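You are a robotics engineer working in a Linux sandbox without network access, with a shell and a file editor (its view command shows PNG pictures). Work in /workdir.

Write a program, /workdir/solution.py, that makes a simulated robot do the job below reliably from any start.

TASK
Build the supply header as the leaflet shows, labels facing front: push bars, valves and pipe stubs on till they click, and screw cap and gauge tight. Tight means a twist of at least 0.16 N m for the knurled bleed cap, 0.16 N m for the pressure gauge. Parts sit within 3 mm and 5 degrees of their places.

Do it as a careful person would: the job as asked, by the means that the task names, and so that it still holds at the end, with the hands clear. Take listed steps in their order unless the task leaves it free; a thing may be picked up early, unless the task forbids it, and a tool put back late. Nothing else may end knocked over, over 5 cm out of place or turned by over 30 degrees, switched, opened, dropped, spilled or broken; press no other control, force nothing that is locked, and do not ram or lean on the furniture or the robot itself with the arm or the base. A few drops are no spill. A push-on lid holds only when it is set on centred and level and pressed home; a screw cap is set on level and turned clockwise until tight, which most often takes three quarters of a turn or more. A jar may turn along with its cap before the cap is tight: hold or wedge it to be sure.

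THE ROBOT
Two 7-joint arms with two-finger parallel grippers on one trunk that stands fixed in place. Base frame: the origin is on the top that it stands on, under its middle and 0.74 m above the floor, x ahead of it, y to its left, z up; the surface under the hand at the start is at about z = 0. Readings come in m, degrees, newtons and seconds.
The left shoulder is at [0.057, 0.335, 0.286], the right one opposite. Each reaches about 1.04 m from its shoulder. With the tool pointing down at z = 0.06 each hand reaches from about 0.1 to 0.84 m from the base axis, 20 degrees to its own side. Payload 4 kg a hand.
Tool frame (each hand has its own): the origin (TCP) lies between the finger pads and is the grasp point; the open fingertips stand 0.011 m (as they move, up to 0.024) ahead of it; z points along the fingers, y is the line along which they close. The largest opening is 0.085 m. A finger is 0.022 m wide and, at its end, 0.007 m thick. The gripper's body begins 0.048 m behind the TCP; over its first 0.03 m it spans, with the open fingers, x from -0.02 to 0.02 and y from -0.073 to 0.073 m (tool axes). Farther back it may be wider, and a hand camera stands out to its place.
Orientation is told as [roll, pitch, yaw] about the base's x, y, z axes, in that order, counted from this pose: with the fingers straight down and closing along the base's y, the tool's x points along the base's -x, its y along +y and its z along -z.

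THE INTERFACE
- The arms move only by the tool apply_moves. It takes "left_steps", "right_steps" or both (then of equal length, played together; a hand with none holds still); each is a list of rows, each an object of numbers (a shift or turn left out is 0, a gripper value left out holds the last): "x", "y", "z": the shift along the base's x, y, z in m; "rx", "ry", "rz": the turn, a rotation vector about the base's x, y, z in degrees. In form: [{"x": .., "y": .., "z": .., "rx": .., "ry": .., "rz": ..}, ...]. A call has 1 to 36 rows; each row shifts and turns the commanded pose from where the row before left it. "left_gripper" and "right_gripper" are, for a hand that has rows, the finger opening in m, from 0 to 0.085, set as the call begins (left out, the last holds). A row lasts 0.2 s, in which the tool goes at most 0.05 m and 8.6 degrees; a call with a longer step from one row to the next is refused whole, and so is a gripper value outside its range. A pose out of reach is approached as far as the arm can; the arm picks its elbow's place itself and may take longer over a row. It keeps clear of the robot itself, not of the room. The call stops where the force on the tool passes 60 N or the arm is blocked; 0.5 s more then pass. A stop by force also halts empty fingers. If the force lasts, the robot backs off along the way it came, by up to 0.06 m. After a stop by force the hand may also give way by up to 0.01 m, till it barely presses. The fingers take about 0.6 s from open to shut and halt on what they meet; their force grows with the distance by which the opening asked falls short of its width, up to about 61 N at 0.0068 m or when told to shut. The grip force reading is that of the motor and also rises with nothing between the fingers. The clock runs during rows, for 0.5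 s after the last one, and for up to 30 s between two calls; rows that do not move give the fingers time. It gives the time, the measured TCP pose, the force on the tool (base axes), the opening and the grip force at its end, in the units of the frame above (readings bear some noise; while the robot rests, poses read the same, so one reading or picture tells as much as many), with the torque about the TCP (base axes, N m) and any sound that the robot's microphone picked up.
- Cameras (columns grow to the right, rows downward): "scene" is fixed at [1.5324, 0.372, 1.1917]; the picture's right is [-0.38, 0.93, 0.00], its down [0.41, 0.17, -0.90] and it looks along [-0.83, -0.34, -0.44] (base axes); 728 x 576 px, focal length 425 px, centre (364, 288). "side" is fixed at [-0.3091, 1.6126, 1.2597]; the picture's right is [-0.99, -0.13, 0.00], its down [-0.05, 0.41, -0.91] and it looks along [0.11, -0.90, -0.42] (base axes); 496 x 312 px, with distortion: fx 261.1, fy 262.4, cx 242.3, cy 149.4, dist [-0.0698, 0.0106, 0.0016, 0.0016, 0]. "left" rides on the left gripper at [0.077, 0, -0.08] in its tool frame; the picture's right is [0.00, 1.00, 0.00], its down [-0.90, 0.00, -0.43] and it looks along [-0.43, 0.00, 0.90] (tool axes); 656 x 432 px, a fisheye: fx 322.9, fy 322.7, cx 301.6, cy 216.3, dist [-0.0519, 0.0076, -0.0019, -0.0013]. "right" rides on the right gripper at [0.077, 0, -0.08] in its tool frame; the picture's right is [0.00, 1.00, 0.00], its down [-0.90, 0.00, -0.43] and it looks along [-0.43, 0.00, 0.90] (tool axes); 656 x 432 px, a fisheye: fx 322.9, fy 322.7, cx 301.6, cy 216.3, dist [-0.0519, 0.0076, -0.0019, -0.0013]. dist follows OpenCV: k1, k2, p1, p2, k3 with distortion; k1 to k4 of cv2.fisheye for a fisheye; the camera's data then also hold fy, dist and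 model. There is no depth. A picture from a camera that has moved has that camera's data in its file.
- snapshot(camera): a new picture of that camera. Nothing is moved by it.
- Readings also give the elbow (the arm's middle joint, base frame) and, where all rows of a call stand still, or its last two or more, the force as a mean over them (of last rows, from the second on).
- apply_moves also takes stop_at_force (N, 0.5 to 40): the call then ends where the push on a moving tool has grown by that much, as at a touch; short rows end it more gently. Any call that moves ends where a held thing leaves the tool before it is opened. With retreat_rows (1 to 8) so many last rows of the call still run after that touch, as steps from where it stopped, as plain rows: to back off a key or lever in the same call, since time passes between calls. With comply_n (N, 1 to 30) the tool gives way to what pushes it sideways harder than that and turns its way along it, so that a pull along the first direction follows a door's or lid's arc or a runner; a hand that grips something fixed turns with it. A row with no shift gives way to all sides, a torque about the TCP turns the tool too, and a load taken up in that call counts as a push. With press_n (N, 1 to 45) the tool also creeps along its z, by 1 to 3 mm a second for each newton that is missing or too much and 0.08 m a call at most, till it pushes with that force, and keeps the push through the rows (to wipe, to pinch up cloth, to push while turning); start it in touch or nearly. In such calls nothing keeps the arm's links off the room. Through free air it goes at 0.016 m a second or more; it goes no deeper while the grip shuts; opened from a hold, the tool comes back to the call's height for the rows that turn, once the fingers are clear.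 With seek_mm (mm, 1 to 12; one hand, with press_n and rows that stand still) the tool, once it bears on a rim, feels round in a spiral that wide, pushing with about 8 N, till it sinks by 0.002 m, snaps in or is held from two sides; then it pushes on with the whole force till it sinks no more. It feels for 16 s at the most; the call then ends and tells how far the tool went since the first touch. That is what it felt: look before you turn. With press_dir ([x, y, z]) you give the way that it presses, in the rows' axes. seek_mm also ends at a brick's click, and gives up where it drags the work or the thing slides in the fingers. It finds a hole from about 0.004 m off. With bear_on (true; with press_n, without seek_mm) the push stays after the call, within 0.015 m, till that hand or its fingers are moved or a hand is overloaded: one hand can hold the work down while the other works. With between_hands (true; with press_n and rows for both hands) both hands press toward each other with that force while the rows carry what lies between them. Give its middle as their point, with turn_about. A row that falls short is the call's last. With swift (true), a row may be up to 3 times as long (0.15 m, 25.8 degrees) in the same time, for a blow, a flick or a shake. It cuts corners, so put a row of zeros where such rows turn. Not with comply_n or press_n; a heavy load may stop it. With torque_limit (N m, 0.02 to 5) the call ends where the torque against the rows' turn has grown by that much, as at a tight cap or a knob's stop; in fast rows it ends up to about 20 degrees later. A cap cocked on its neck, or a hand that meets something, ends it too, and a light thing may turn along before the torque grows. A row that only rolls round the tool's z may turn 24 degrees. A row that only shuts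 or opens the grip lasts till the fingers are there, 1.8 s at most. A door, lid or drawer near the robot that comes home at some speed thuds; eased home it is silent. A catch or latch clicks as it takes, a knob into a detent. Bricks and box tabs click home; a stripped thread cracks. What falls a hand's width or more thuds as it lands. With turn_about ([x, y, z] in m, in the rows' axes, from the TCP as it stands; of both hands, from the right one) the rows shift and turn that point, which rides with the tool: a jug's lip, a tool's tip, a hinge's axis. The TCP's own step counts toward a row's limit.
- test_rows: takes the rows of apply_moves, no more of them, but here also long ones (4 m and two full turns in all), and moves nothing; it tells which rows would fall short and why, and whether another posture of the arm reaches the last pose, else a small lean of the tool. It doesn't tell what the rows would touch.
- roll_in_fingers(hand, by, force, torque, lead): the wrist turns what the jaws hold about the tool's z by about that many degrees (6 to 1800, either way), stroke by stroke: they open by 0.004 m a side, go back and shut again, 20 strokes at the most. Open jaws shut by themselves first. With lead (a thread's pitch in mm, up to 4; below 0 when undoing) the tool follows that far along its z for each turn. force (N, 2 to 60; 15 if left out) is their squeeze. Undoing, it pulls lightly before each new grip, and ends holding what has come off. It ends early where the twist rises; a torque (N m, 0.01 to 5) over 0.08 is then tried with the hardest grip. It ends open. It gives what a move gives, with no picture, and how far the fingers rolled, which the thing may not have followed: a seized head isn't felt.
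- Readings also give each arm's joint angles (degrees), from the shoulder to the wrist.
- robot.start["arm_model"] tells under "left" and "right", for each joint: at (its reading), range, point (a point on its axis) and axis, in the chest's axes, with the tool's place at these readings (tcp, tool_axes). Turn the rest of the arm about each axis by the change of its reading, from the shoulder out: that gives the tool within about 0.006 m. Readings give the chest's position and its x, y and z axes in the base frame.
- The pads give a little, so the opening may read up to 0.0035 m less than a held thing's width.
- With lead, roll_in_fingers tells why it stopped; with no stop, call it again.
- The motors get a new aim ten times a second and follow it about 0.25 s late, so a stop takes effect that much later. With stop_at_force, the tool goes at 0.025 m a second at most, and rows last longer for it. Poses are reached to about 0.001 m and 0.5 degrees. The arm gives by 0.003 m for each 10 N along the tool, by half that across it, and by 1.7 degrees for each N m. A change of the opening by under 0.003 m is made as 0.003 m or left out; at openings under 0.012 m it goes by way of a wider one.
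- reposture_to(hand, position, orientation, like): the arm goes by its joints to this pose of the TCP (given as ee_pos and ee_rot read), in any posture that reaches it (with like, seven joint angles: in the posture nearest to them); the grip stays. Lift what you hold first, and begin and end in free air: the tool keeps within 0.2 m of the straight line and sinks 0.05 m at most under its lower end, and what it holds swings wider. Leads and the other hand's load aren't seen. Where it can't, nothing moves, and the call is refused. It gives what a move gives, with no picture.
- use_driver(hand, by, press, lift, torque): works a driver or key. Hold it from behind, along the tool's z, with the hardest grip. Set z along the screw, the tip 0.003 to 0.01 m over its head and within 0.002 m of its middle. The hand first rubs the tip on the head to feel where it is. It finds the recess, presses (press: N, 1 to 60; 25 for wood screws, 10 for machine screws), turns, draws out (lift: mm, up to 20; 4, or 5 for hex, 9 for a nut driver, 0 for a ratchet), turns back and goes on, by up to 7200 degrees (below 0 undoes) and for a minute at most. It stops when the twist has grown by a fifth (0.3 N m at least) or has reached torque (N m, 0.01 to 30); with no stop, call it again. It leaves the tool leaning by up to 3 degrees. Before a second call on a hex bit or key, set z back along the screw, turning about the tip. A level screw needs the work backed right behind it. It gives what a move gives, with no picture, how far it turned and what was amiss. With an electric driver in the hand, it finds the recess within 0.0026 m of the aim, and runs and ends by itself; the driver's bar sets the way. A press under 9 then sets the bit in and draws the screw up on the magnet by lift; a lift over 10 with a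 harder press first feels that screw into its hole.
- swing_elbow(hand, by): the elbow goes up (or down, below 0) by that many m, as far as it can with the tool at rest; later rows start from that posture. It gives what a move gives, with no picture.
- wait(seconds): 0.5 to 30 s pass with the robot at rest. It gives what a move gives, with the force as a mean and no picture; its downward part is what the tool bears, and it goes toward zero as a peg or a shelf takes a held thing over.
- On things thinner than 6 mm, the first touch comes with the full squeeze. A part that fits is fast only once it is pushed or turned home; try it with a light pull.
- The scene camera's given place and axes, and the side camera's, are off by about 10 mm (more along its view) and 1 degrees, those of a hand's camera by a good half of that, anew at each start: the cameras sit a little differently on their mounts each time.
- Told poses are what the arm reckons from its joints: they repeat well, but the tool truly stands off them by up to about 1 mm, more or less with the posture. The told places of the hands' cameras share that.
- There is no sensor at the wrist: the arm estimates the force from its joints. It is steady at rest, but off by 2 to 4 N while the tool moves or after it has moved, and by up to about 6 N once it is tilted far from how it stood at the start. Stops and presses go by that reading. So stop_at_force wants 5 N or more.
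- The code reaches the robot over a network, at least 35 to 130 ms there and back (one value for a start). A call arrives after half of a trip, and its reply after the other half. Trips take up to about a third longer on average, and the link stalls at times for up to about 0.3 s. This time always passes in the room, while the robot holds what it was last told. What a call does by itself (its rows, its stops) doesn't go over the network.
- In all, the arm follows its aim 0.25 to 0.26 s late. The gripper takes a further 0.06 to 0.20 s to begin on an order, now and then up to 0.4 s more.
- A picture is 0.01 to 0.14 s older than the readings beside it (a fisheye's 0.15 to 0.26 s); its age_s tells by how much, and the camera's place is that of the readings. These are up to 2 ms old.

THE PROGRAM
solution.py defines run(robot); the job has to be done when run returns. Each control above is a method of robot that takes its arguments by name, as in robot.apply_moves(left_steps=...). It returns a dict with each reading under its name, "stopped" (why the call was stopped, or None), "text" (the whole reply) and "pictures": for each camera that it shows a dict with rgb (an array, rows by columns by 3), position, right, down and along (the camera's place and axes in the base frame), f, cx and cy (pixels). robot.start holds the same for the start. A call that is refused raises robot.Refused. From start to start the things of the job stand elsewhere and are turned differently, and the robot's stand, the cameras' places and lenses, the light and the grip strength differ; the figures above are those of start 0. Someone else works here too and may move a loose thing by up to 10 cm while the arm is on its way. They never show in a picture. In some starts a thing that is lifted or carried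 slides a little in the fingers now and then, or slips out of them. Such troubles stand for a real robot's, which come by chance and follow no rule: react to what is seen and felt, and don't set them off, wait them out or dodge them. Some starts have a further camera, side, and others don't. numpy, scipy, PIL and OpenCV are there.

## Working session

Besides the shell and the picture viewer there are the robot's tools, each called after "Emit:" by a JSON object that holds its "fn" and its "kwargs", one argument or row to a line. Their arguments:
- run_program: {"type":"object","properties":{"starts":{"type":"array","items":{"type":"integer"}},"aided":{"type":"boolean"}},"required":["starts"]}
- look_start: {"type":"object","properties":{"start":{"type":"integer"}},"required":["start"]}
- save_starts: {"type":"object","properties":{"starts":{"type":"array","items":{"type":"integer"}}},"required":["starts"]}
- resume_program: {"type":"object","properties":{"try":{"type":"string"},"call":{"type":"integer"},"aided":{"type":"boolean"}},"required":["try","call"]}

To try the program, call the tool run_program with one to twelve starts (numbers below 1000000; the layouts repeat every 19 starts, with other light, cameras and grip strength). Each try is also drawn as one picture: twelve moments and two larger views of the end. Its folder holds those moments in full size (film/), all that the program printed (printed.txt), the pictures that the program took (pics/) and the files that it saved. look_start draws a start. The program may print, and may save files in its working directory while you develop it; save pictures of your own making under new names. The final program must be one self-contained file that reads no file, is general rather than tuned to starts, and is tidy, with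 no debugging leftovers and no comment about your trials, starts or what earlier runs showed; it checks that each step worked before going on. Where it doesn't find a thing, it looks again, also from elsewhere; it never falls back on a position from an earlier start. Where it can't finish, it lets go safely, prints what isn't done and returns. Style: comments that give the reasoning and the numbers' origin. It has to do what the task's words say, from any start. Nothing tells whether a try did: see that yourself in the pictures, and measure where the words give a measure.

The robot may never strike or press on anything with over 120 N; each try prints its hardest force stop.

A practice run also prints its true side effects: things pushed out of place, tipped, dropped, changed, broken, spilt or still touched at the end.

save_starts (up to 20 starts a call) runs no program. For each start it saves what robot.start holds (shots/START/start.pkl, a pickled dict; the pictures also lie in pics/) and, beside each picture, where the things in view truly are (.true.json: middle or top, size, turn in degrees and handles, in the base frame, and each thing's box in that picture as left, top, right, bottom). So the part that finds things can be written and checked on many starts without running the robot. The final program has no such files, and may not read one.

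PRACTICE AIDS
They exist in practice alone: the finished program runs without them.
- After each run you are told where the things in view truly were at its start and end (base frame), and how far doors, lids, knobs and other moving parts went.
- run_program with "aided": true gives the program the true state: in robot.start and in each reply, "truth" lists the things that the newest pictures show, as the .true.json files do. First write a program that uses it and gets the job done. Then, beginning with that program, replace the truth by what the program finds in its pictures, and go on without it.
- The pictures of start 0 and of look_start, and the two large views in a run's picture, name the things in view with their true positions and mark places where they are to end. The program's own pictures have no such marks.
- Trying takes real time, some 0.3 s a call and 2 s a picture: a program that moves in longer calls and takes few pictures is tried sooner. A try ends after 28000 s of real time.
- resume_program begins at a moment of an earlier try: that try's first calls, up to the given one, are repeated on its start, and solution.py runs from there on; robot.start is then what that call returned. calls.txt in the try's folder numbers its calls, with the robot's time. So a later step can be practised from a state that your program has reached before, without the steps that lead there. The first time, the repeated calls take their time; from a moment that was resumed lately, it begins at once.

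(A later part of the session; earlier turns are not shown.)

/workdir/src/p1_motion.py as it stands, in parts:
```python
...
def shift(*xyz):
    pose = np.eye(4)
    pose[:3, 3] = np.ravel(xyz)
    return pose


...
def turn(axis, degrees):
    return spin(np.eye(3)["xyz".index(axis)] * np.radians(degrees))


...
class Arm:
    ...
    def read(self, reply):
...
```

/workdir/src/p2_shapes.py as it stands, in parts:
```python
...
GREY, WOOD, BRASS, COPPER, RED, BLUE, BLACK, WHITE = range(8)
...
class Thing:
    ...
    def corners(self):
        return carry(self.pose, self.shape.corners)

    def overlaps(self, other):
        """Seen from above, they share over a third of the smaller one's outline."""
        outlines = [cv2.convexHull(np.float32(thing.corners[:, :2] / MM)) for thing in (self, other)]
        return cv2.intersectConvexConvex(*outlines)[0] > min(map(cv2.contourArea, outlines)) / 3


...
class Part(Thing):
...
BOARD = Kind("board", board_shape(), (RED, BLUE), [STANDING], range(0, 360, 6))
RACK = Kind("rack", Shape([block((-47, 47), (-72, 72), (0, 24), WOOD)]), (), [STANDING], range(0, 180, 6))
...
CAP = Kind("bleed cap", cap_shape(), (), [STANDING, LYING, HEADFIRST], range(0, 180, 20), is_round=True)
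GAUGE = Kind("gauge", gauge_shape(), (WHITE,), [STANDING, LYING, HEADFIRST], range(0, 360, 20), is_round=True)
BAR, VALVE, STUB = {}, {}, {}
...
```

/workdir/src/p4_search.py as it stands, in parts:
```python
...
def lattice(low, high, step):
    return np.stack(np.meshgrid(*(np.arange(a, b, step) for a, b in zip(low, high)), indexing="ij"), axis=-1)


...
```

Emit:
{"fn": "run_program", "kwargs": {
  "starts": [255,256,257,258,259,260,261,262,263,264,265,266],
  "aided": false
}}

```text
start 255: the program ran to its end; ended at 1058 s after 501 calls; force stops 0; side effects: none; picture: runs/026_start255/film.png
truly, at the start (base frame, m): hot header bar middle [0.435, 0.235, 0.025], turned -79.0 degrees; cold header bar middle [0.444, -0.048, 0.025], turned -85.0 degrees; knurled bleed cap middle [0.371, -0.146, 0.009], turned -88.0 degrees; pressure gauge middle [0.295, -0.226, 0.018], turned -61.0 degrees; red valve middle [0.316, 0.308, 0.027], turned -99.0 degrees; red valve middle [0.335, 0.36, 0.027], turned -97.0 degrees; red valve middle [0.359, 0.423, 0.012], turned -71.0 degrees; red pipe stub middle [0.163, -0.108, 0.041], turned -89.0 degrees; red pipe stub middle [0.164, -0.158, 0.041], turned -89.0 degrees; red pipe stub middle [0.165, -0.208, 0.041], turned -89.0 degrees; blue valve middle [0.13, 0.261, 0.027], turned -87.0 degrees; blue valve middle [0.246, 0.354, 0.027], turned -105.0 degrees; blue valve middle [0.249, 0.408, 0.027], turned -92.0 degrees; blue pipe stub middle [0.113, -0.108, 0.041], turned -89.0 degrees; blue pipe stub middle [0.114, -0.158, 0.041], turned -89.0 degrees; blue pipe stub middle [0.115, -0.208, 0.041], turned -89.0 degrees
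truly, at the end (base frame, m): hot header bar middle [0.307, 0.1, 0.049], turned -90.0 degrees; cold header bar middle [0.223, 0.1, 0.049], turned -90.0 degrees; knurled bleed cap middle [0.307, 0.017, 0.064], turned -72.0 degrees; pressure gauge middle [0.223, 0.017, 0.073], turned -19.0 degrees; red valve middle [0.303, 0.128, 0.082], turned -91.0 degrees; red valve middle [0.302, 0.071, 0.082], turned -91.0 degrees; red valve middle [0.303, 0.185, 0.082], turned -90.0 degrees; red pipe stub middle [0.307, 0.128, 0.125], turned -152.0 degrees; red pipe stub middle [0.307, 0.071, 0.125], turned -47.0 degrees; red pipe stub middle [0.308, 0.186, 0.125], turned 135.0 degrees; blue valve middle [0.219, 0.185, 0.082], turned -90.0 degrees; blue valve middle [0.219, 0.128, 0.082], turned -90.0 degrees; blue valve middle [0.219, 0.071, 0.082], turned -90.0 degrees; blue pipe stub middle [0.223, 0.07, 0.125], turned -62.0 degrees; blue pipe stub middle [0.223, 0.128, 0.125], turned -61.0 degrees; blue pipe stub middle [0.224, 0.185, 0.125], turned 141.0 degrees
Looking again: a gauge is no longer where it was.

start 256: the program ran to its end; ended at 939 s after 435 calls; force stops 0; side effects: none; picture: runs/026_start256/film.png
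truly, at the start (base frame, m): hot header bar middle [0.404, 0.52, 0.025], turned -66.0 degrees; cold header bar middle [0.417, 0.2, 0.025], turned -90.0 degrees; knurled bleed cap middle [0.338, 0.198, 0.009], turned -102.0 degrees; pressure gauge middle [0.361, 0.103, 0.018], turned -89.0 degrees; red valve middle [0.301, 0.584, 0.027], turned -96.0 degrees; red valve middle [0.393, 0.665, 0.027], turned -88.0 degrees; red valve middle [0.297, 0.702, 0.027], turned -69.0 degrees; red pipe stub middle [0.253, 0.186, 0.041], turned -94.0 degrees; red pipe stub middle [0.25, 0.136, 0.041], turned -94.0 degrees; red pipe stub middle [0.246, 0.086, 0.041], turned -94.0 degrees; blue valve middle [0.128, 0.502, 0.012], turned 32.0 degrees; blue valve middle [0.19, 0.63, 0.027], turned -88.0 degrees; blue valve middle [0.116, 0.627, 0.027], turned -123.0 degrees; blue pipe stub middle [0.203, 0.19, 0.041], turned -94.0 degrees; blue pipe stub middle [0.2, 0.14, 0.041], turned -94.0 degrees; blue pipe stub middle [0.196, 0.09, 0.041], turned -94.0 degrees
truly, at the end (base frame, m): hot header bar middle [0.307, 0.4, 0.049], turned -90.0 degrees; cold header bar middle [0.223, 0.4, 0.049], turned -90.0 degrees; knurled bleed cap middle [0.307, 0.317, 0.064], turned -143.0 degrees; pressure gauge middle [0.223, 0.317, 0.073], turned -45.0 degrees; red valve middle [0.303, 0.485, 0.082], turned -90.0 degrees; red valve middle [0.303, 0.371, 0.082], turned -91.0 degrees; red valve middle [0.303, 0.428, 0.082], turned -91.0 degrees; red pipe stub middle [0.307, 0.485, 0.125], turned -21.0 degrees; red pipe stub middle [0.307, 0.428, 0.125], turned 13.0 degrees; red pipe stub middle [0.307, 0.371, 0.125], turned -29.0 degrees; blue valve middle [0.219, 0.485, 0.082], turned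 -89.0 degrees; blue valve middle [0.218, 0.371, 0.082], turned -90.0 degrees; blue valve middle [0.219, 0.428, 0.082], turned -90.0 degrees; blue pipe stub middle [0.224, 0.486, 0.125], turned 13.0 degrees; blue pipe stub middle [0.223, 0.428, 0.125], turned 56.0 degrees; blue pipe stub middle [0.223, 0.371, 0.125], turned 13.0 degrees

start 257: the program ran to its end; ended at 957 s after 458 calls; force stops 0; side effects: none; picture: runs/026_start257/film.png
truly, at the start (base frame, m): hot header bar middle [0.459, 0.236, 0.025], turned -90.0 degrees; cold header bar middle [0.425, -0.046, 0.013], turned 100.0 degrees; knurled bleed cap middle [0.35, -0.12, 0.009], turned -90.0 degrees; pressure gauge middle [0.42, -0.241, 0.018], turned -78.0 degrees; red valve middle [0.318, 0.302, 0.027], turned -114.0 degrees; red valve middle [0.398, 0.345, 0.027], turned -91.0 degrees; red valve middle [0.341, 0.383, 0.027], turned -111.0 degrees; red pipe stub middle [0.263, -0.108, 0.041], turned -74.0 degrees; red pipe stub middle [0.278, -0.156, 0.041], turned -74.0 degrees; red pipe stub middle [0.292, -0.204, 0.041], turned -74.0 degrees; blue valve middle [0.125, 0.241, 0.027], turned -89.0 degrees; blue valve middle [0.161, 0.307, 0.027], turned -96.0 degrees; blue valve middle [0.203, 0.394, 0.027], turned -58.0 degrees; blue pipe stub middle [0.215, -0.122, 0.041], turned -74.0 degrees; blue pipe stub middle [0.23, -0.17, 0.041], turned -74.0 degrees; blue pipe stub middle [0.244, -0.218, 0.041], turned -74.0 degrees
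truly, at the end (base frame, m): hot header bar middle [0.307, 0.1, 0.049], turned -90.0 degrees; cold header bar middle [0.223, 0.1, 0.049], turned -90.0 degrees; knurled bleed cap middle [0.307, 0.017, 0.064], turned -62.0 degrees; pressure gauge middle [0.223, 0.017, 0.073], turned -34.0 degrees; red valve middle [0.303, 0.185, 0.082], turned -90.0 degrees; red valve middle [0.303, 0.128, 0.082], turned -89.0 degrees; red valve middle [0.303, 0.071, 0.082], turned -90.0 degrees; red pipe stub middle [0.307, 0.071, 0.125], turned -54.0 degrees; red pipe stub middle [0.307, 0.127, 0.125], turned -71.0 degrees; red pipe stub middle [0.307, 0.184, 0.125], turned -105.0 degrees; blue valve middle [0.219, 0.185, 0.082], turned -91.0 degrees; blue valve middle [0.219, 0.128, 0.082], turned -90.0 degrees; blue valve middle [0.218, 0.071, 0.082], turned -90.0 degrees; blue pipe stub middle [0.223, 0.071, 0.125], turned -63.0 degrees; blue pipe stub middle [0.223, 0.128, 0.125], turned -61.0 degrees; blue pipe stub middle [0.224, 0.184, 0.125], turned -61.0 degrees

start 258: the program ran to its end; ended at 1067 s after 516 calls; force stops 0; side effects: none; picture: runs/026_start258/film.png
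truly, at the start (base frame, m): hot header bar middle [0.4, 0.266, 0.013], turned -95.0 degrees; cold header bar middle [0.414, -0.062, 0.025], turned -97.0 degrees; knurled bleed cap middle [0.334, -0.159, 0.009], turned 177.0 degrees; pressure gauge middle [0.386, -0.236, 0.018], turned -93.0 degrees; red valve middle [0.285, 0.287, 0.027], turned -70.0 degrees; red valve middle [0.318, 0.36, 0.027], turned -86.0 degrees; red valve middle [0.298, 0.407, 0.027], turned -81.0 degrees; red pipe stub middle [0.153, -0.114, 0.041], turned -58.0 degrees; red pipe stub middle [0.179, -0.157, 0.041], turned -58.0 degrees; red pipe stub middle [0.206, -0.199, 0.041], turned -58.0 degrees; blue valve middle [0.129, 0.184, 0.027], turned -69.0 degrees; blue valve middle [0.14, 0.25, 0.027], turned -77.0 degrees; blue valve middle [0.179, 0.38, 0.027], turned -101.0 degrees; blue pipe stub middle [0.11, -0.141, 0.041], turned -58.0 degrees; blue pipe stub middle [0.137, -0.183, 0.041], turned -58.0 degrees; blue pipe stub middle [0.163, -0.226, 0.041], turned -58.0 degrees
truly, at the end (base frame, m): hot header bar middle [0.307, 0.1, 0.049], turned -90.0 degrees; cold header bar middle [0.223, 0.1, 0.049], turned -90.0 degrees; knurled bleed cap middle [0.307, 0.017, 0.065], turned -153.0 degrees; pressure gauge middle [0.223, 0.017, 0.073], turned -47.0 degrees; red valve middle [0.303, 0.071, 0.082], turned -90.0 degrees; red valve middle [0.303, 0.128, 0.082], turned -91.0 degrees; red valve middle [0.303, 0.185, 0.082], turned -91.0 degrees; red pipe stub middle [0.307, 0.128, 0.125], turned 18.0 degrees; red pipe stub middle [0.307, 0.071, 0.125], turned -38.0 degrees; red pipe stub middle [0.308, 0.184, 0.125], turned 34.0 degrees; blue valve middle [0.219, 0.071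, 0.082], turned -89.0 degrees; blue valve middle [0.219, 0.185, 0.082], turned -90.0 degrees; blue valve middle [0.219, 0.128, 0.082], turned -89.0 degrees; blue pipe stub middle [0.224, 0.071, 0.125], turned -47.0 degrees; blue pipe stub middle [0.223, 0.128, 0.125], turned -69.0 degrees; blue pipe stub middle [0.223, 0.185, 0.125], turned -103.0 degrees
Looking again: the fingers met something on the way down to the red bar.

start 259: the program ran to its end; ended at 1078 s after 493 calls; force stops 0; side effects: none; picture: runs/026_start259/film.png
truly, at the start (base frame, m): hot header bar middle [0.417, 0.409, 0.025], turned -108.0 degrees; cold header bar middle [0.428, 0.111, 0.025], turned -87.0 degrees; knurled bleed cap middle [0.296, 0.048, 0.009], turned -120.0 degrees; pressure gauge middle [0.328, -0.028, 0.018], turned -122.0 degrees; red valve middle [0.313, 0.472, 0.012], turned -151.0 degrees; red valve middle [0.29, 0.545, 0.027], turned -80.0 degrees; red valve middle [0.314, 0.604, 0.027], turned -114.0 degrees; red pipe stub middle [0.189, 0.084, 0.041], turned -94.0 degrees; red pipe stub middle [0.186, 0.034, 0.041], turned -94.0 degrees; red pipe stub middle [0.182, -0.016, 0.041], turned -94.0 degrees; blue valve middle [0.112, 0.464, 0.012], turned 6.0 degrees; blue valve middle [0.133, 0.558, 0.027], turned -82.0 degrees; blue valve middle [0.226, 0.536, 0.027], turned -118.0 degrees; blue pipe stub middle [0.139, 0.087, 0.041], turned -94.0 degrees; blue pipe stub middle [0.136, 0.038, 0.041], turned -94.0 degrees; blue pipe stub middle [0.132, -0.012, 0.041], turned -94.0 degrees
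truly, at the end (base frame, m): hot header bar middle [0.307, 0.3, 0.049], turned -90.0 degrees; cold header bar middle [0.223, 0.3, 0.049], turned -90.0 degrees; knurled bleed cap middle [0.307, 0.217, 0.064], turned -119.0 degrees; pressure gauge middle [0.223, 0.217, 0.073], turned -119.0 degrees; red valve middle [0.303, 0.385, 0.082], turned -88.0 degrees; red valve middle [0.303, 0.328, 0.082], turned -91.0 degrees; red valve middle [0.303, 0.271, 0.082], turned -90.0 degrees; red pipe stub middle [0.307, 0.385, 0.125], turned -21.0 degrees; red pipe stub middle [0.307, 0.328, 0.125], turned -140.0 degrees; blue valve middle [0.219, 0.385, 0.082], turned -90.0 degrees; blue valve middle [0.219, 0.328, 0.082], turned -90.0 degrees; blue valve middle [0.219, 0.271, 0.082], turned -90.0 degrees; blue pipe stub middle [0.223, 0.271, 0.125], turned -35.0 degrees; blue pipe stub middle [0.224, 0.328, 0.125], turned 11.0 degrees; blue pipe stub middle [0.224, 0.385, 0.125], turned -47.0 degrees; long divider middle [0.115, 0.836, 0.028], turned 0.0 degrees

start 260: the program ran to its end; ended at 957 s after 439 calls; force stops 0; side effects: none; picture: runs/026_start260/film.png
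truly, at the start (base frame, m): hot header bar middle [0.417, 0.493, 0.025], turned -84.0 degrees; cold header bar middle [0.458, 0.173, 0.025], turned -87.0 degrees; knurled bleed cap middle [0.294, 0.097, 0.009], turned 50.0 degrees; pressure gauge middle [0.26, -0.017, 0.018], turned -79.0 degrees; red valve middle [0.341, 0.489, 0.027], turned -81.0 degrees; red valve middle [0.306, 0.565, 0.027], turned -74.0 degrees; red valve middle [0.331, 0.621, 0.027], turned -89.0 degrees; red pipe stub middle [0.152, 0.159, 0.041], turned -79.0 degrees; red pipe stub middle [0.162, 0.11, 0.041], turned -79.0 degrees; red pipe stub middle [0.171, 0.061, 0.041], turned -79.0 degrees; blue valve middle [0.144, 0.497, 0.027], turned -99.0 degrees; blue valve middle [0.128, 0.547, 0.027], turned -74.0 degrees; blue valve middle [0.21, 0.563, 0.012], turned -35.0 degrees; blue pipe stub middle [0.103, 0.149, 0.041], turned -79.0 degrees; blue pipe stub middle [0.113, 0.1, 0.041], turned -79.0 degrees; blue pipe stub middle [0.122, 0.051, 0.041], turned -79.0 degrees
truly, at the end (base frame, m): hot header bar middle [0.307, 0.3, 0.049], turned -90.0 degrees; cold header bar middle [0.223, 0.3, 0.049], turned -90.0 degrees; knurled bleed cap middle [0.307, 0.217, 0.064], turned 51.0 degrees; pressure gauge middle [0.223, 0.217, 0.073], turned -81.0 degrees; red valve middle [0.302, 0.386, 0.082], turned -92.0 degrees; red valve middle [0.303, 0.328, 0.082], turned -91.0 degrees; red valve middle [0.303, 0.271, 0.082], turned -90.0 degrees; red pipe stub middle [0.306, 0.386, 0.125], turned 52.0 degrees; red pipe stub middle [0.307, 0.328, 0.125], turned 51.0 degrees; red pipe stub middle [0.307, 0.271, 0.125], turned -20.0 degrees; blue valve middle [0.219, 0.328, 0.082],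 turned -92.0 degrees; blue valve middle [0.219, 0.271, 0.082], turned -91.0 degrees; blue valve middle [0.219, 0.385, 0.082], turned -89.0 degrees; blue pipe stub middle [0.223, 0.385, 0.125], turned 19.0 degrees; blue pipe stub middle [0.223, 0.271, 0.125], turned -10.0 degrees; blue pipe stub middle [0.223, 0.328, 0.125], turned -39.0 degrees

start 261: the program ran to its end; ended at 922 s after 435 calls; force stops 0; side effects: none; picture: runs/026_start261/film.png
truly, at the start (base frame, m): hot header bar middle [0.417, 0.537, 0.025], turned -86.0 degrees; cold header bar middle [0.425, 0.272, 0.025], turned -84.0 degrees; knurled bleed cap middle [0.357, 0.178, 0.009], turned -89.0 degrees; pressure gauge middle [0.283, 0.18, 0.018], turned -162.0 degrees; red valve middle [0.288, 0.571, 0.012], turned -144.0 degrees; red valve middle [0.365, 0.692, 0.027], turned -108.0 degrees; red valve middle [0.296, 0.651, 0.027], turned -64.0 degrees; red pipe stub middle [0.178, 0.207, 0.041], turned -124.0 degrees; red pipe stub middle [0.151, 0.165, 0.041], turned -124.0 degrees; red pipe stub middle [0.123, 0.123, 0.041], turned -124.0 degrees; blue valve middle [0.145, 0.587, 0.027], turned -83.0 degrees; blue valve middle [0.238, 0.644, 0.027], turned -94.0 degrees; blue valve middle [0.111, 0.695, 0.027], turned -110.0 degrees; blue pipe stub middle [0.137, 0.234, 0.041], turned -124.0 degrees; blue pipe stub middle [0.109, 0.192, 0.041], turned -124.0 degrees; blue pipe stub middle [0.081, 0.151, 0.041], turned -124.0 degrees
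truly, at the end (base frame, m): hot header bar middle [0.307, 0.4, 0.049], turned -90.0 degrees; cold header bar middle [0.223, 0.4, 0.049], turned -90.0 degrees; knurled bleed cap middle [0.307, 0.317, 0.064], turned -59.0 degrees; pressure gauge middle [0.223, 0.317, 0.073], turned -134.0 degrees; red valve middle [0.303, 0.485, 0.082], turned -89.0 degrees; red valve middle [0.303, 0.371, 0.082], turned -90.0 degrees; red valve middle [0.303, 0.428, 0.082], turned -91.0 degrees; red pipe stub middle [0.307, 0.485, 0.125], turned -19.0 degrees; red pipe stub middle [0.307, 0.428, 0.125], turned 30.0 degrees; red pipe stub middle [0.307, 0.371, 0.125], turned -20.0 degrees; blue valve middle [0.219, 0.371, 0.082], turned -90.0 degrees; blue valve middle [0.218, 0.485, 0.082], turned -90.0 degrees; blue valve middle [0.218, 0.428, 0.082], turned -90.0 degrees; blue pipe stub middle [0.223, 0.486, 0.125], turned 11.0 degrees; blue pipe stub middle [0.223, 0.428, 0.125], turned 40.0 degrees; blue pipe stub middle [0.224, 0.371, 0.125], turned -28.0 degrees

start 262: the program ran to its end; ended at 992 s after 450 calls; force stops 0; side effects: none; picture: runs/026_start262/film.png
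truly, at the start (base frame, m): hot header bar middle [0.416, 0.161, 0.025], turned -74.0 degrees; cold header bar middle [0.427, -0.131, 0.025], turned -97.0 degrees; knurled bleed cap middle [0.367, -0.15, 0.009], turned -89.0 degrees; pressure gauge middle [0.378, -0.287, 0.018], turned -87.0 degrees; red valve middle [0.309, 0.219, 0.012], turned -121.0 degrees; red valve middle [0.332, 0.318, 0.027], turned -91.0 degrees; red valve middle [0.29, 0.369, 0.027], turned -87.0 degrees; red pipe stub middle [0.289, -0.134, 0.041], turned -89.0 degrees; red pipe stub middle [0.29, -0.184, 0.041], turned -89.0 degrees; red pipe stub middle [0.291, -0.234, 0.041], turned -89.0 degrees; blue valve middle [0.114, 0.242, 0.027], turned -54.0 degrees; blue valve middle [0.133, 0.178, 0.027], turned -119.0 degrees; blue valve middle [0.174, 0.33, 0.027], turned -71.0 degrees; blue pipe stub middle [0.239, -0.135, 0.041], turned -89.0 degrees; blue pipe stub middle [0.24, -0.185, 0.041], turned -89.0 degrees; blue pipe stub middle [0.241, -0.235, 0.041], turned -89.0 degrees
truly, at the end (base frame, m): hot header bar middle [0.307, 0.05, 0.049], turned -90.0 degrees; cold header bar middle [0.223, 0.05, 0.049], turned -90.0 degrees; knurled bleed cap middle [0.307, -0.033, 0.065], turned -76.0 degrees; pressure gauge middle [0.223, -0.033, 0.073], turned -31.0 degrees; red valve middle [0.303, 0.135, 0.082], turned -90.0 degrees; red valve middle [0.303, 0.021, 0.082], turned -91.0 degrees; red valve middle [0.303, 0.078, 0.082], turned -91.0 degrees; red pipe stub middle [0.307, 0.021, 0.125], turned -73.0 degrees; red pipe stub middle [0.307, 0.078, 0.125], turned -97.0 degrees; red pipe stub middle [0.308, 0.135, 0.125], turned -137.0 degrees; blue valve middle [0.219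, 0.135, 0.082], turned -90.0 degrees; blue valve middle [0.219, 0.021, 0.082], turned -90.0 degrees; blue valve middle [0.219, 0.078, 0.082], turned -91.0 degrees; blue pipe stub middle [0.223, 0.078, 0.125], turned -75.0 degrees; blue pipe stub middle [0.223, 0.021, 0.125], turned -75.0 degrees; blue pipe stub middle [0.223, 0.135, 0.125], turned -77.0 degrees

start 263: the program crashed; ended at 65 s after 52 calls; force stops 0; side effects: none; picture: runs/026_start263/film.png
truly, at the start (base frame, m): hot header bar middle [0.396, 0.346, 0.025], turned -70.0 degrees; cold header bar middle [0.405, 0.066, 0.025], turned -86.0 degrees; knurled bleed cap middle [0.345, -0.053, 0.009], turned -95.0 degrees; pressure gauge middle [0.418, -0.118, 0.018], turned -63.0 degrees; red valve middle [0.303, 0.397, 0.027], turned -82.0 degrees; red valve middle [0.284, 0.464, 0.027], turned -100.0 degrees; red valve middle [0.342, 0.517, 0.012], turned -85.0 degrees; red pipe stub middle [0.272, -0.027, 0.041], turned -123.0 degrees; red pipe stub middle [0.244, -0.069, 0.041], turned -123.0 degrees; red pipe stub middle [0.217, -0.111, 0.041], turned -123.0 degrees; blue valve middle [0.132, 0.395, 0.027], turned -110.0 degrees; blue valve middle [0.175, 0.454, 0.027], turned -93.0 degrees; blue valve middle [0.237, 0.511, 0.027], turned -82.0 degrees; blue pipe stub middle [0.23, 0.0, 0.041], turned -123.0 degrees; blue pipe stub middle [0.202, -0.042, 0.041], turned -123.0 degrees; blue pipe stub middle [0.175, -0.084, 0.041], turned -123.0 degrees
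truly, at the end (base frame, m): hot header bar middle [0.396, 0.346, 0.025], turned -70.0 degrees; cold header bar middle [0.405, 0.066, 0.025], turned -86.0 degrees; knurled bleed cap middle [0.345, -0.053, 0.009], turned -95.0 degrees; pressure gauge middle [0.418, -0.118, 0.018], turned -63.0 degrees; red valve middle [0.303, 0.397, 0.027], turned -82.0 degrees; red valve middle [0.284, 0.464, 0.027], turned -100.0 degrees; red valve middle [0.342, 0.517, 0.012], turned -85.0 degrees; red pipe stub middle [0.272, -0.027, 0.041], turned -123.0 degrees; red pipe stub middle [0.244, -0.069, 0.041], turned -123.0 degrees; red pipe stub middle [0.217, -0.111, 0.041], turned -123.0 degrees; blue valve middle [0.132, 0.395, 0.027], turned -110.0 degrees; blue valve middle [0.175, 0.454, 0.027], turned -93.0 degrees; blue valve middle [0.237, 0.511, 0.027], turned -82.0 degrees; blue pipe stub middle [0.23, 0.0, 0.041], turned -123.0 degrees; blue pipe stub middle [0.202, -0.042, 0.041], turned -123.0 degrees; blue pipe stub middle [0.175, -0.084, 0.041], turned -123.0 degrees
Traceback (most recent call last):
  File "solution.py", line 2070, in run
    fitter.build()
    ~~~~~~~~~~~~^^
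  File "solution.py", line 2053, in build
    self.survey()
    ~~~~~~~~~~~^^
  File "solution.py", line 1727, in survey
    self.bench.survey([(step.kind, self.seat(step)) for step in self.due()] if self.bench.board else [])
    ~~~~~~~~~~~~~~~~~^^^^^^^^^^^^^^^^^^^^^^^^^^^^^^^^^^^^^^^^^^^^^^^^^^^^^^^^^^^^^^^^^^^^^^^^^^^^^^^^^^^
  File "solution.py", line 1218, in survey
    self.loose += search(cloud, views, wanted, self.things(), fallen=not first and group != [RACK])
                  ~~~~~~^^^^^^^^^^^^^^^^^^^^^^^^^^^^^^^^^^^^^^^^^^^^^^^^^^^^^^^^^^^^^^^^^^^^^^^^^^^
  File "solution.py", line 1036, in search
    near = nearest_views(views, rivals[0], 6)
                                ~~~~~~^^^
IndexError: list index out of range

start 264: the program ran to its end; ended at 1117 s after 531 calls; force stops 0; side effects: none; picture: runs/026_start264/film.png
truly, at the start (base frame, m): hot header bar middle [0.44, 0.442, 0.025], turned -90.0 degrees; cold header bar middle [0.4, 0.19, 0.025], turned -88.0 degrees; knurled bleed cap middle [0.348, 0.066, 0.009], turned -84.0 degrees; pressure gauge middle [0.319, -0.008, 0.018], turned -111.0 degrees; red valve middle [0.375, 0.509, 0.012], turned -9.0 degrees; red valve middle [0.373, 0.584, 0.027], turned -123.0 degrees; red valve middle [0.3, 0.541, 0.027], turned -88.0 degrees; red pipe stub middle [0.252, 0.089, 0.041], turned -97.0 degrees; red pipe stub middle [0.247, 0.039, 0.041], turned -97.0 degrees; red pipe stub middle [0.241, -0.011, 0.041], turned -97.0 degrees; blue valve middle [0.103, 0.459, 0.027], turned -82.0 degrees; blue valve middle [0.242, 0.483, 0.027], turned -107.0 degrees; blue valve middle [0.152, 0.626, 0.012], turned 53.0 degrees; blue pipe stub middle [0.203, 0.094,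 0.041], turned -97.0 degrees; blue pipe stub middle [0.197, 0.045, 0.041], turned -97.0 degrees; blue pipe stub middle [0.191, -0.005, 0.041], turned -97.0 degrees
truly, at the end (base frame, m): hot header bar middle [0.307, 0.3, 0.049], turned -90.0 degrees; cold header bar middle [0.223, 0.3, 0.049], turned -90.0 degrees; knurled bleed cap middle [0.307, 0.217, 0.065], turned -83.0 degrees; pressure gauge middle [0.223, 0.217, 0.073], turned -82.0 degrees; red valve middle [0.303, 0.385, 0.082], turned -90.0 degrees; red valve middle [0.302, 0.328, 0.082], turned -91.0 degrees; red valve middle [0.302, 0.271, 0.082], turned -91.0 degrees; red pipe stub middle [0.307, 0.328, 0.125], turned -97.0 degrees; red pipe stub middle [0.308, 0.385, 0.125], turned 15.0 degrees; blue valve middle [0.219, 0.328, 0.082], turned -90.0 degrees; blue valve middle [0.219, 0.271, 0.082], turned -90.0 degrees; blue valve middle [0.219, 0.385, 0.082], turned -89.0 degrees; blue pipe stub middle [0.224, 0.385, 0.125], turned -16.0 degrees; blue pipe stub middle [0.224, 0.328, 0.125], turned -7.0 degrees; blue pipe stub middle [0.224, 0.271, 0.125], turned -25.0 degrees; long divider middle [0.115, 0.836, 0.028], turned 0.0 degrees
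Looking again: the gauge does not go in.

start 265: the program ran to its end; ended at 873 s after 400 calls; force stops 0; side effects: none; picture: runs/026_start265/film.png
truly, at the start (base frame, m): hot header bar middle [0.403, 0.598, 0.025], turned -74.0 degrees; cold header bar middle [0.424, 0.347, 0.025], turned -111.0 degrees; knurled bleed cap middle [0.317, 0.183, 0.009], turned -122.0 degrees; pressure gauge middle [0.408, 0.102, 0.018], turned -129.0 degrees; red valve middle [0.319, 0.576, 0.027], turned -95.0 degrees; red valve middle [0.312, 0.632, 0.027], turned -104.0 degrees; red valve middle [0.289, 0.688, 0.027], turned -68.0 degrees; red pipe stub middle [0.234, 0.166, 0.041], turned -116.0 degrees; red pipe stub middle [0.212, 0.122, 0.041], turned -116.0 degrees; red pipe stub middle [0.19, 0.077, 0.041], turned -116.0 degrees; blue valve middle [0.123, 0.516, 0.027], turned -61.0 degrees; blue valve middle [0.24, 0.59, 0.027], turned -89.0 degrees; blue valve middle [0.115, 0.589, 0.027], turned -57.0 degrees; blue pipe stub middle [0.189, 0.189, 0.041], turned -116.0 degrees; blue pipe stub middle [0.167, 0.144, 0.041], turned -116.0 degrees; blue pipe stub middle [0.145, 0.099, 0.041], turned -116.0 degrees
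truly, at the end (base frame, m): hot header bar middle [0.307, 0.4, 0.049], turned -90.0 degrees; cold header bar middle [0.223, 0.4, 0.049], turned -90.0 degrees; knurled bleed cap middle [0.307, 0.317, 0.064], turned -88.0 degrees; pressure gauge middle [0.223, 0.317, 0.073], turned -101.0 degrees; red valve middle [0.303, 0.485, 0.082], turned -89.0 degrees; red valve middle [0.303, 0.428, 0.082], turned -89.0 degrees; red valve middle [0.302, 0.371, 0.082], turned -90.0 degrees; red pipe stub middle [0.307, 0.428, 0.125], turned -28.0 degrees; red pipe stub middle [0.307, 0.485, 0.125], turned -21.0 degrees; red pipe stub middle [0.307, 0.371, 0.125], turned -33.0 degrees; blue valve middle [0.219, 0.485, 0.082], turned -90.0 degrees; blue valve middle [0.219, 0.428, 0.082], turned -90.0 degrees; blue valve middle [0.219, 0.371, 0.082], turned -90.0 degrees; blue pipe stub middle [0.223, 0.485, 0.125], turned -11.0 degrees; blue pipe stub middle [0.223, 0.428, 0.125], turned 54.0 degrees; blue pipe stub middle [0.223, 0.371, 0.125], turned 8.0 degrees

start 266: the program ran to its end; ended at 1048 s after 506 calls; force stops 0; side effects: none; picture: runs/026_start266/film.png
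truly, at the start (base frame, m): hot header bar middle [0.413, 0.428, 0.025], turned -94.0 degrees; cold header bar middle [0.425, 0.166, 0.025], turned -81.0 degrees; knurled bleed cap middle [0.349, 0.123, 0.009], turned -80.0 degrees; pressure gauge middle [0.307, -0.03, 0.018], turned 30.0 degrees; red valve middle [0.345, 0.481, 0.027], turned -78.0 degrees; red valve middle [0.352, 0.55, 0.027], turned -85.0 degrees; red valve middle [0.328, 0.61, 0.027], turned -88.0 degrees; red pipe stub middle [0.146, 0.166, 0.041], turned -53.0 degrees; red pipe stub middle [0.176, 0.125, 0.041], turned -53.0 degrees; red pipe stub middle [0.206, 0.085, 0.041], turned -53.0 degrees; blue valve middle [0.141, 0.509, 0.027], turned -106.0 degrees; blue valve middle [0.232, 0.488, 0.027], turned -83.0 degrees; blue valve middle [0.13, 0.562, 0.012], turned -79.0 degrees; blue pipe stub middle [0.106, 0.136, 0.041], turned -53.0 degrees; blue pipe stub middle [0.136, 0.096, 0.041], turned -53.0 degrees; blue pipe stub middle [0.166, 0.056, 0.041], turned -53.0 degrees
truly, at the end (base frame, m): hot header bar middle [0.307, 0.3, 0.049], turned -90.0 degrees; cold header bar middle [0.223, 0.3, 0.049], turned -90.0 degrees; knurled bleed cap middle [0.307, 0.217, 0.064], turned -67.0 degrees; pressure gauge middle [0.223, 0.217, 0.073], turned 17.0 degrees; red valve middle [0.303, 0.385, 0.082], turned -90.0 degrees; red valve middle [0.303, 0.328, 0.082], turned -90.0 degrees; red valve middle [0.303, 0.271, 0.082], turned -90.0 degrees; red pipe stub middle [0.307, 0.386, 0.125], turned 72.0 degrees; red pipe stub middle [0.307, 0.328, 0.125], turned 66.0 degrees; red pipe stub middle [0.307, 0.271, 0.125], turned -8.0 degrees; blue valve middle [0.219, 0.328, 0.082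], turned -92.0 degrees; blue valve middle [0.219, 0.271, 0.082], turned -91.0 degrees; blue valve middle [0.219, 0.385, 0.082], turned -90.0 degrees; blue pipe stub middle [0.223, 0.385, 0.125], turned 33.0 degrees; blue pipe stub middle [0.223, 0.328, 0.125], turned 9.0 degrees; blue pipe stub middle [0.223, 0.271, 0.125], turned -5.0 degrees
Looking again: the bleed cap is not in the fingers as it should be.
```

Emit:
{"fn": "save_starts", "kwargs": {
  "starts": [258,263,264,266]
}}

```text
shots/258: start.pkl, pics/000_scene.true.json, pics/000_right.true.json, pics/000_left.true.json, pics/000_side.true.json
shots/263: start.pkl, pics/000_scene.true.json, pics/000_right.true.json, pics/000_left.true.json
shots/264: start.pkl, pics/000_scene.true.json, pics/000_right.true.json, pics/000_left.true.json, pics/000_side.true.json
shots/266: start.pkl, pics/000_scene.true.json, pics/000_right.true.json, pics/000_left.true.json, pics/000_side.true.json
```

```bash
cd /workdir; export OMP_NUM_THREADS=1 OPENBLAS_NUM_THREADS=1; cat > /tmp/g7.py <<'E'
exec(open('/workdir/dev/lib.py').read())
print(cv2.__version__)
rng=np.random.default_rng(0)
def exact(a,b):
    from scipy.spatial import Delaunay
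    o=[t.corners[:,:2] for t in (a,b)]; g=lattice(np.minimum(o[0].min(0),o[1].min(0)),np.maximum(o[0].max(0),o[1].max(0)),.0005).reshape(-1,2)
    m=[(g@ConvexHull(x).equations[:,:2].T+ConvexHull(x).equations[:,2]<0).all(1) for x in o]
    return (m[0]&m[1]).sum()/min(m[0].sum(),m[1].sum())
for k in (BOARD,RACK,BAR[RED],VALVE[RED],STUB[RED],CAP,GAUGE):
    bad=0;N=6000
    for i in range(N):
        p=Part(k,shift(*(rng.integers(0,160,2)*.0035),0)@turn('z',rng.choice(list(k.yaws)))@k.rests[rng.integers(len(k.rests))]); bad+=not p.overlaps(p)
    wrong=0
    for i in range(150):
        p=Part(k,shift(*(rng.integers(0,160,2)*.0035),0)@turn('z',rng.choice(list(k.yaws)))@k.rests[rng.integers(len(k.rests))])
        q=Part(k,shift(*(rng.integers(-1,2,2)*.0035),0)@p.pose); wrong+=p.overlaps(q)!=(exact(p,q)>1/3)
    print(k.name,'self-overlap denied',bad,'of',N,'near copies wrong',wrong)
E
time python3 /tmp/g7.py; for s in 258 259 264 266 255; do echo == $s; ls runs/026_start$s/pics/*.png | sed 's/.*\///;s/.png//;s/_left/L/;s/_right/R/' | tr '\n' ' '; echo; done
```

```text
4.12.0
board self-overlap denied 0 of 6000 near copies wrong 0
rack self-overlap denied 0 of 6000 near copies wrong 0
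red bar self-overlap denied 0 of 6000 near copies wrong 0
red valve self-overlap denied 0 of 6000 near copies wrong 0
red stub self-overlap denied 0 of 6000 near copies wrong 0
bleed cap self-overlap denied 4 of 6000 near copies wrong 0
gauge self-overlap denied 5 of 6000 near copies wrong 0
== 258
000L 000R 000_scene 000_side 009R 013R 018R 022R 027R 031R 039L 046L 054L 059L 064L 068L 073L 081L 091L 096L 105L 109L 114L 118L 123L 127L 131L 141R 145R 150R 154R 158R 163R 167R 175L 182L 191L 201L 205L 213L 222L 229R 237R 251R 255R 262R 274R 278R 285R 296R 302L 309L 320L 324L 331L 342L 346L 353L 364L 368L 375L 385L 390L 397L 407L 415R 422R 432R 436R 443L 450L 460L 464L 468L 476L 486L 490L 497L 508L 512L 519R 526R 537R 541R 548R 558R 
== 259
000L 000R 000_scene 000_side 007R 012R 017R 021R 026R 030R 037L 042L 047L 051L 056L 061L 066L 075L 084L 093R 101R 110R 115R 123R 135R 139R 147R 159R 168L 175L 188L 192L 200L 211L 218L 226L 236L 244L 254L 258L 270L 274L 281L 294L 299L 310L 314L 319L 326L 336L 340L 348L 358L 362L 366L 374L 384L 388L 396L 406L 412L 419L 429L 437L 445L 452L 465L 470L 477L 490L 494L 501L 511L 515L 523L 533L 
== 264
000L 000R 000_scene 000_side 007R 012R 017R 021R 026R 030R 037L 042L 047L 051L 056L 061L 066L 075L 084L 093R 101R 118R 122R 130R 142R 153R 158R 162R 166R 171R 175R 179R 188L 192L 197L 201L 205L 209L 214L 221R 229R 241R 245R 252R 265R 271L 278L 290L 294L 301L 312L 319L 326L 334L 342L 352L 356L 360L 368L 380L 384L 392L 402L 408L 416L 426L 430L 438L 448L 453L 460L 471L 477L 485L 495L 502L 512L 517L 524L 534L 538L 545L 555L 559L 566L 576L 
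== 266
000L 000R 000_scene 000_side 007R 012R 017R 021R 026R 030R 037L 042L 047L 051L 056L 061L 066L 075L 084L 093R 101R 110R 115R 123R 135R 139R 148R 152R 157R 161R 165R 169R 173R 182L 186L 191L 195L 199L 203L 208L 213L 220L 233L 239L 247L 257L 261L 269L 279L 285L 292L 302L 307L 314L 324L 329L 336L 346L 351L 358L 368L 373L 380L 390L 394L 402L 412L 418L 423L 430L 441L 448L 456L 463L 474L 480L 487L 497L 502L 509L 519L 525L 529L 537L 547L 
== 255
000L 000R 000_scene 000_side 009R 013R 018R 022R 027R 031R 039L 044L 049L 053L 058L 063L 068L 077L 086L 091L 099L 108L 113L 120L 124L 129L 133L 138L 145L 149L 156R 160R 165R 169R 173R 178R 182R 191L 198L 211L 215L 222L 235L 239L 246L 257L 261L 268L 279L 284L 291L 300L 307L 315L 323L 333L 337L 344L 355L 359L 363L 370L 381L 388R 395R 407R 413L 421L 433L 437L 445L 455L 459L 466L 477L 481L 488L 498L 503L 510L 520L 527R 535R 545R 
real	0m21.558s
user	0m19.818s
sys	0m1.242s
```

```bash
cd /workdir; md5sum solution.py dev/keep/solution_026.py; ls src; wc -l src/*; grep -n "overlaps" src/*.py; cat /tmp/g7.py
```

```text
d128aab658260460fa6872e57acfd1fe  solution.py
d128aab658260460fa6872e57acfd1fe  dev/keep/solution_026.py
p1_motion.py
p2_shapes.py
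p3_vision.py
p4_search.py
p5_bench.py
p6_plan.py
p7_work.py
   347 src/p1_motion.py
   239 src/p2_shapes.py
   214 src/p3_vision.py
   322 src/p4_search.py
   171 src/p5_bench.py
   394 src/p6_plan.py
   426 src/p7_work.py
  2113 total
src/p2_shapes.py:102:    def overlaps(self, other):
src/p4_search.py:130:    drawn, shown, overlaps = np.vstack(drawn), np.vstack(shown), []
src/p4_search.py:135:        overlaps.append((2 * due @ there + doubt) / (due.sum() + there.sum() + doubt + 2))
src/p4_search.py:136:    return np.prod(overlaps) ** (1 / len(overlaps))
src/p4_search.py:235:                   and not any(part.overlaps(other) for other in known + found
src/p4_search.py:240:        rivals = [part for part in guesses if part.overlaps(guesses[0])][:8]
src/p6_plan.py:375:    parts = [part for part in parts if part.overlaps(bench.board)] or parts
exec(open('/workdir/dev/lib.py').read())
print(cv2.__version__)
rng=np.random.default_rng(0)
def exact(a,b):
    from scipy.spatial import Delaunay
    o=[t.corners[:,:2] for t in (a,b)]; g=lattice(np.minimum(o[0].min(0),o[1].min(0)),np.maximum(o[0].max(0),o[1].max(0)),.0005).reshape(-1,2)
    m=[(g@ConvexHull(x).equations[:,:2].T+ConvexHull(x).equations[:,2]<0).all(1) for x in o]
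    return (m[0]&m[1]).sum()/min(m[0].sum(),m[1].sum())
for k in (BOARD,RACK,BAR[RED],VALVE[RED],STUB[RED],CAP,GAUGE):
    bad=0;N=6000
    for i in range(N):
        p=Part(k,shift(*(rng.integers(0,160,2)*.0035),0)@turn('z',rng.choice(list(k.yaws)))@k.rests[rng.integers(len(k.rests))]); bad+=not p.overlaps(p)
    wrong=0
    for i in range(150):
        p=Part(k,shift(*(rng.integers(0,160,2)*.0035),0)@turn('z',rng.choice(list(k.yaws)))@k.rests[rng.integers(len(k.rests))])
        q=Part(k,shift(*(rng.integers(-1,2,2)*.0035),0)@p.pose); wrong+=p.overlaps(q)!=(exact(p,q)>1/3)
    print(k.name,'self-overlap denied',bad,'of',N,'near copies wrong',wrong)
```

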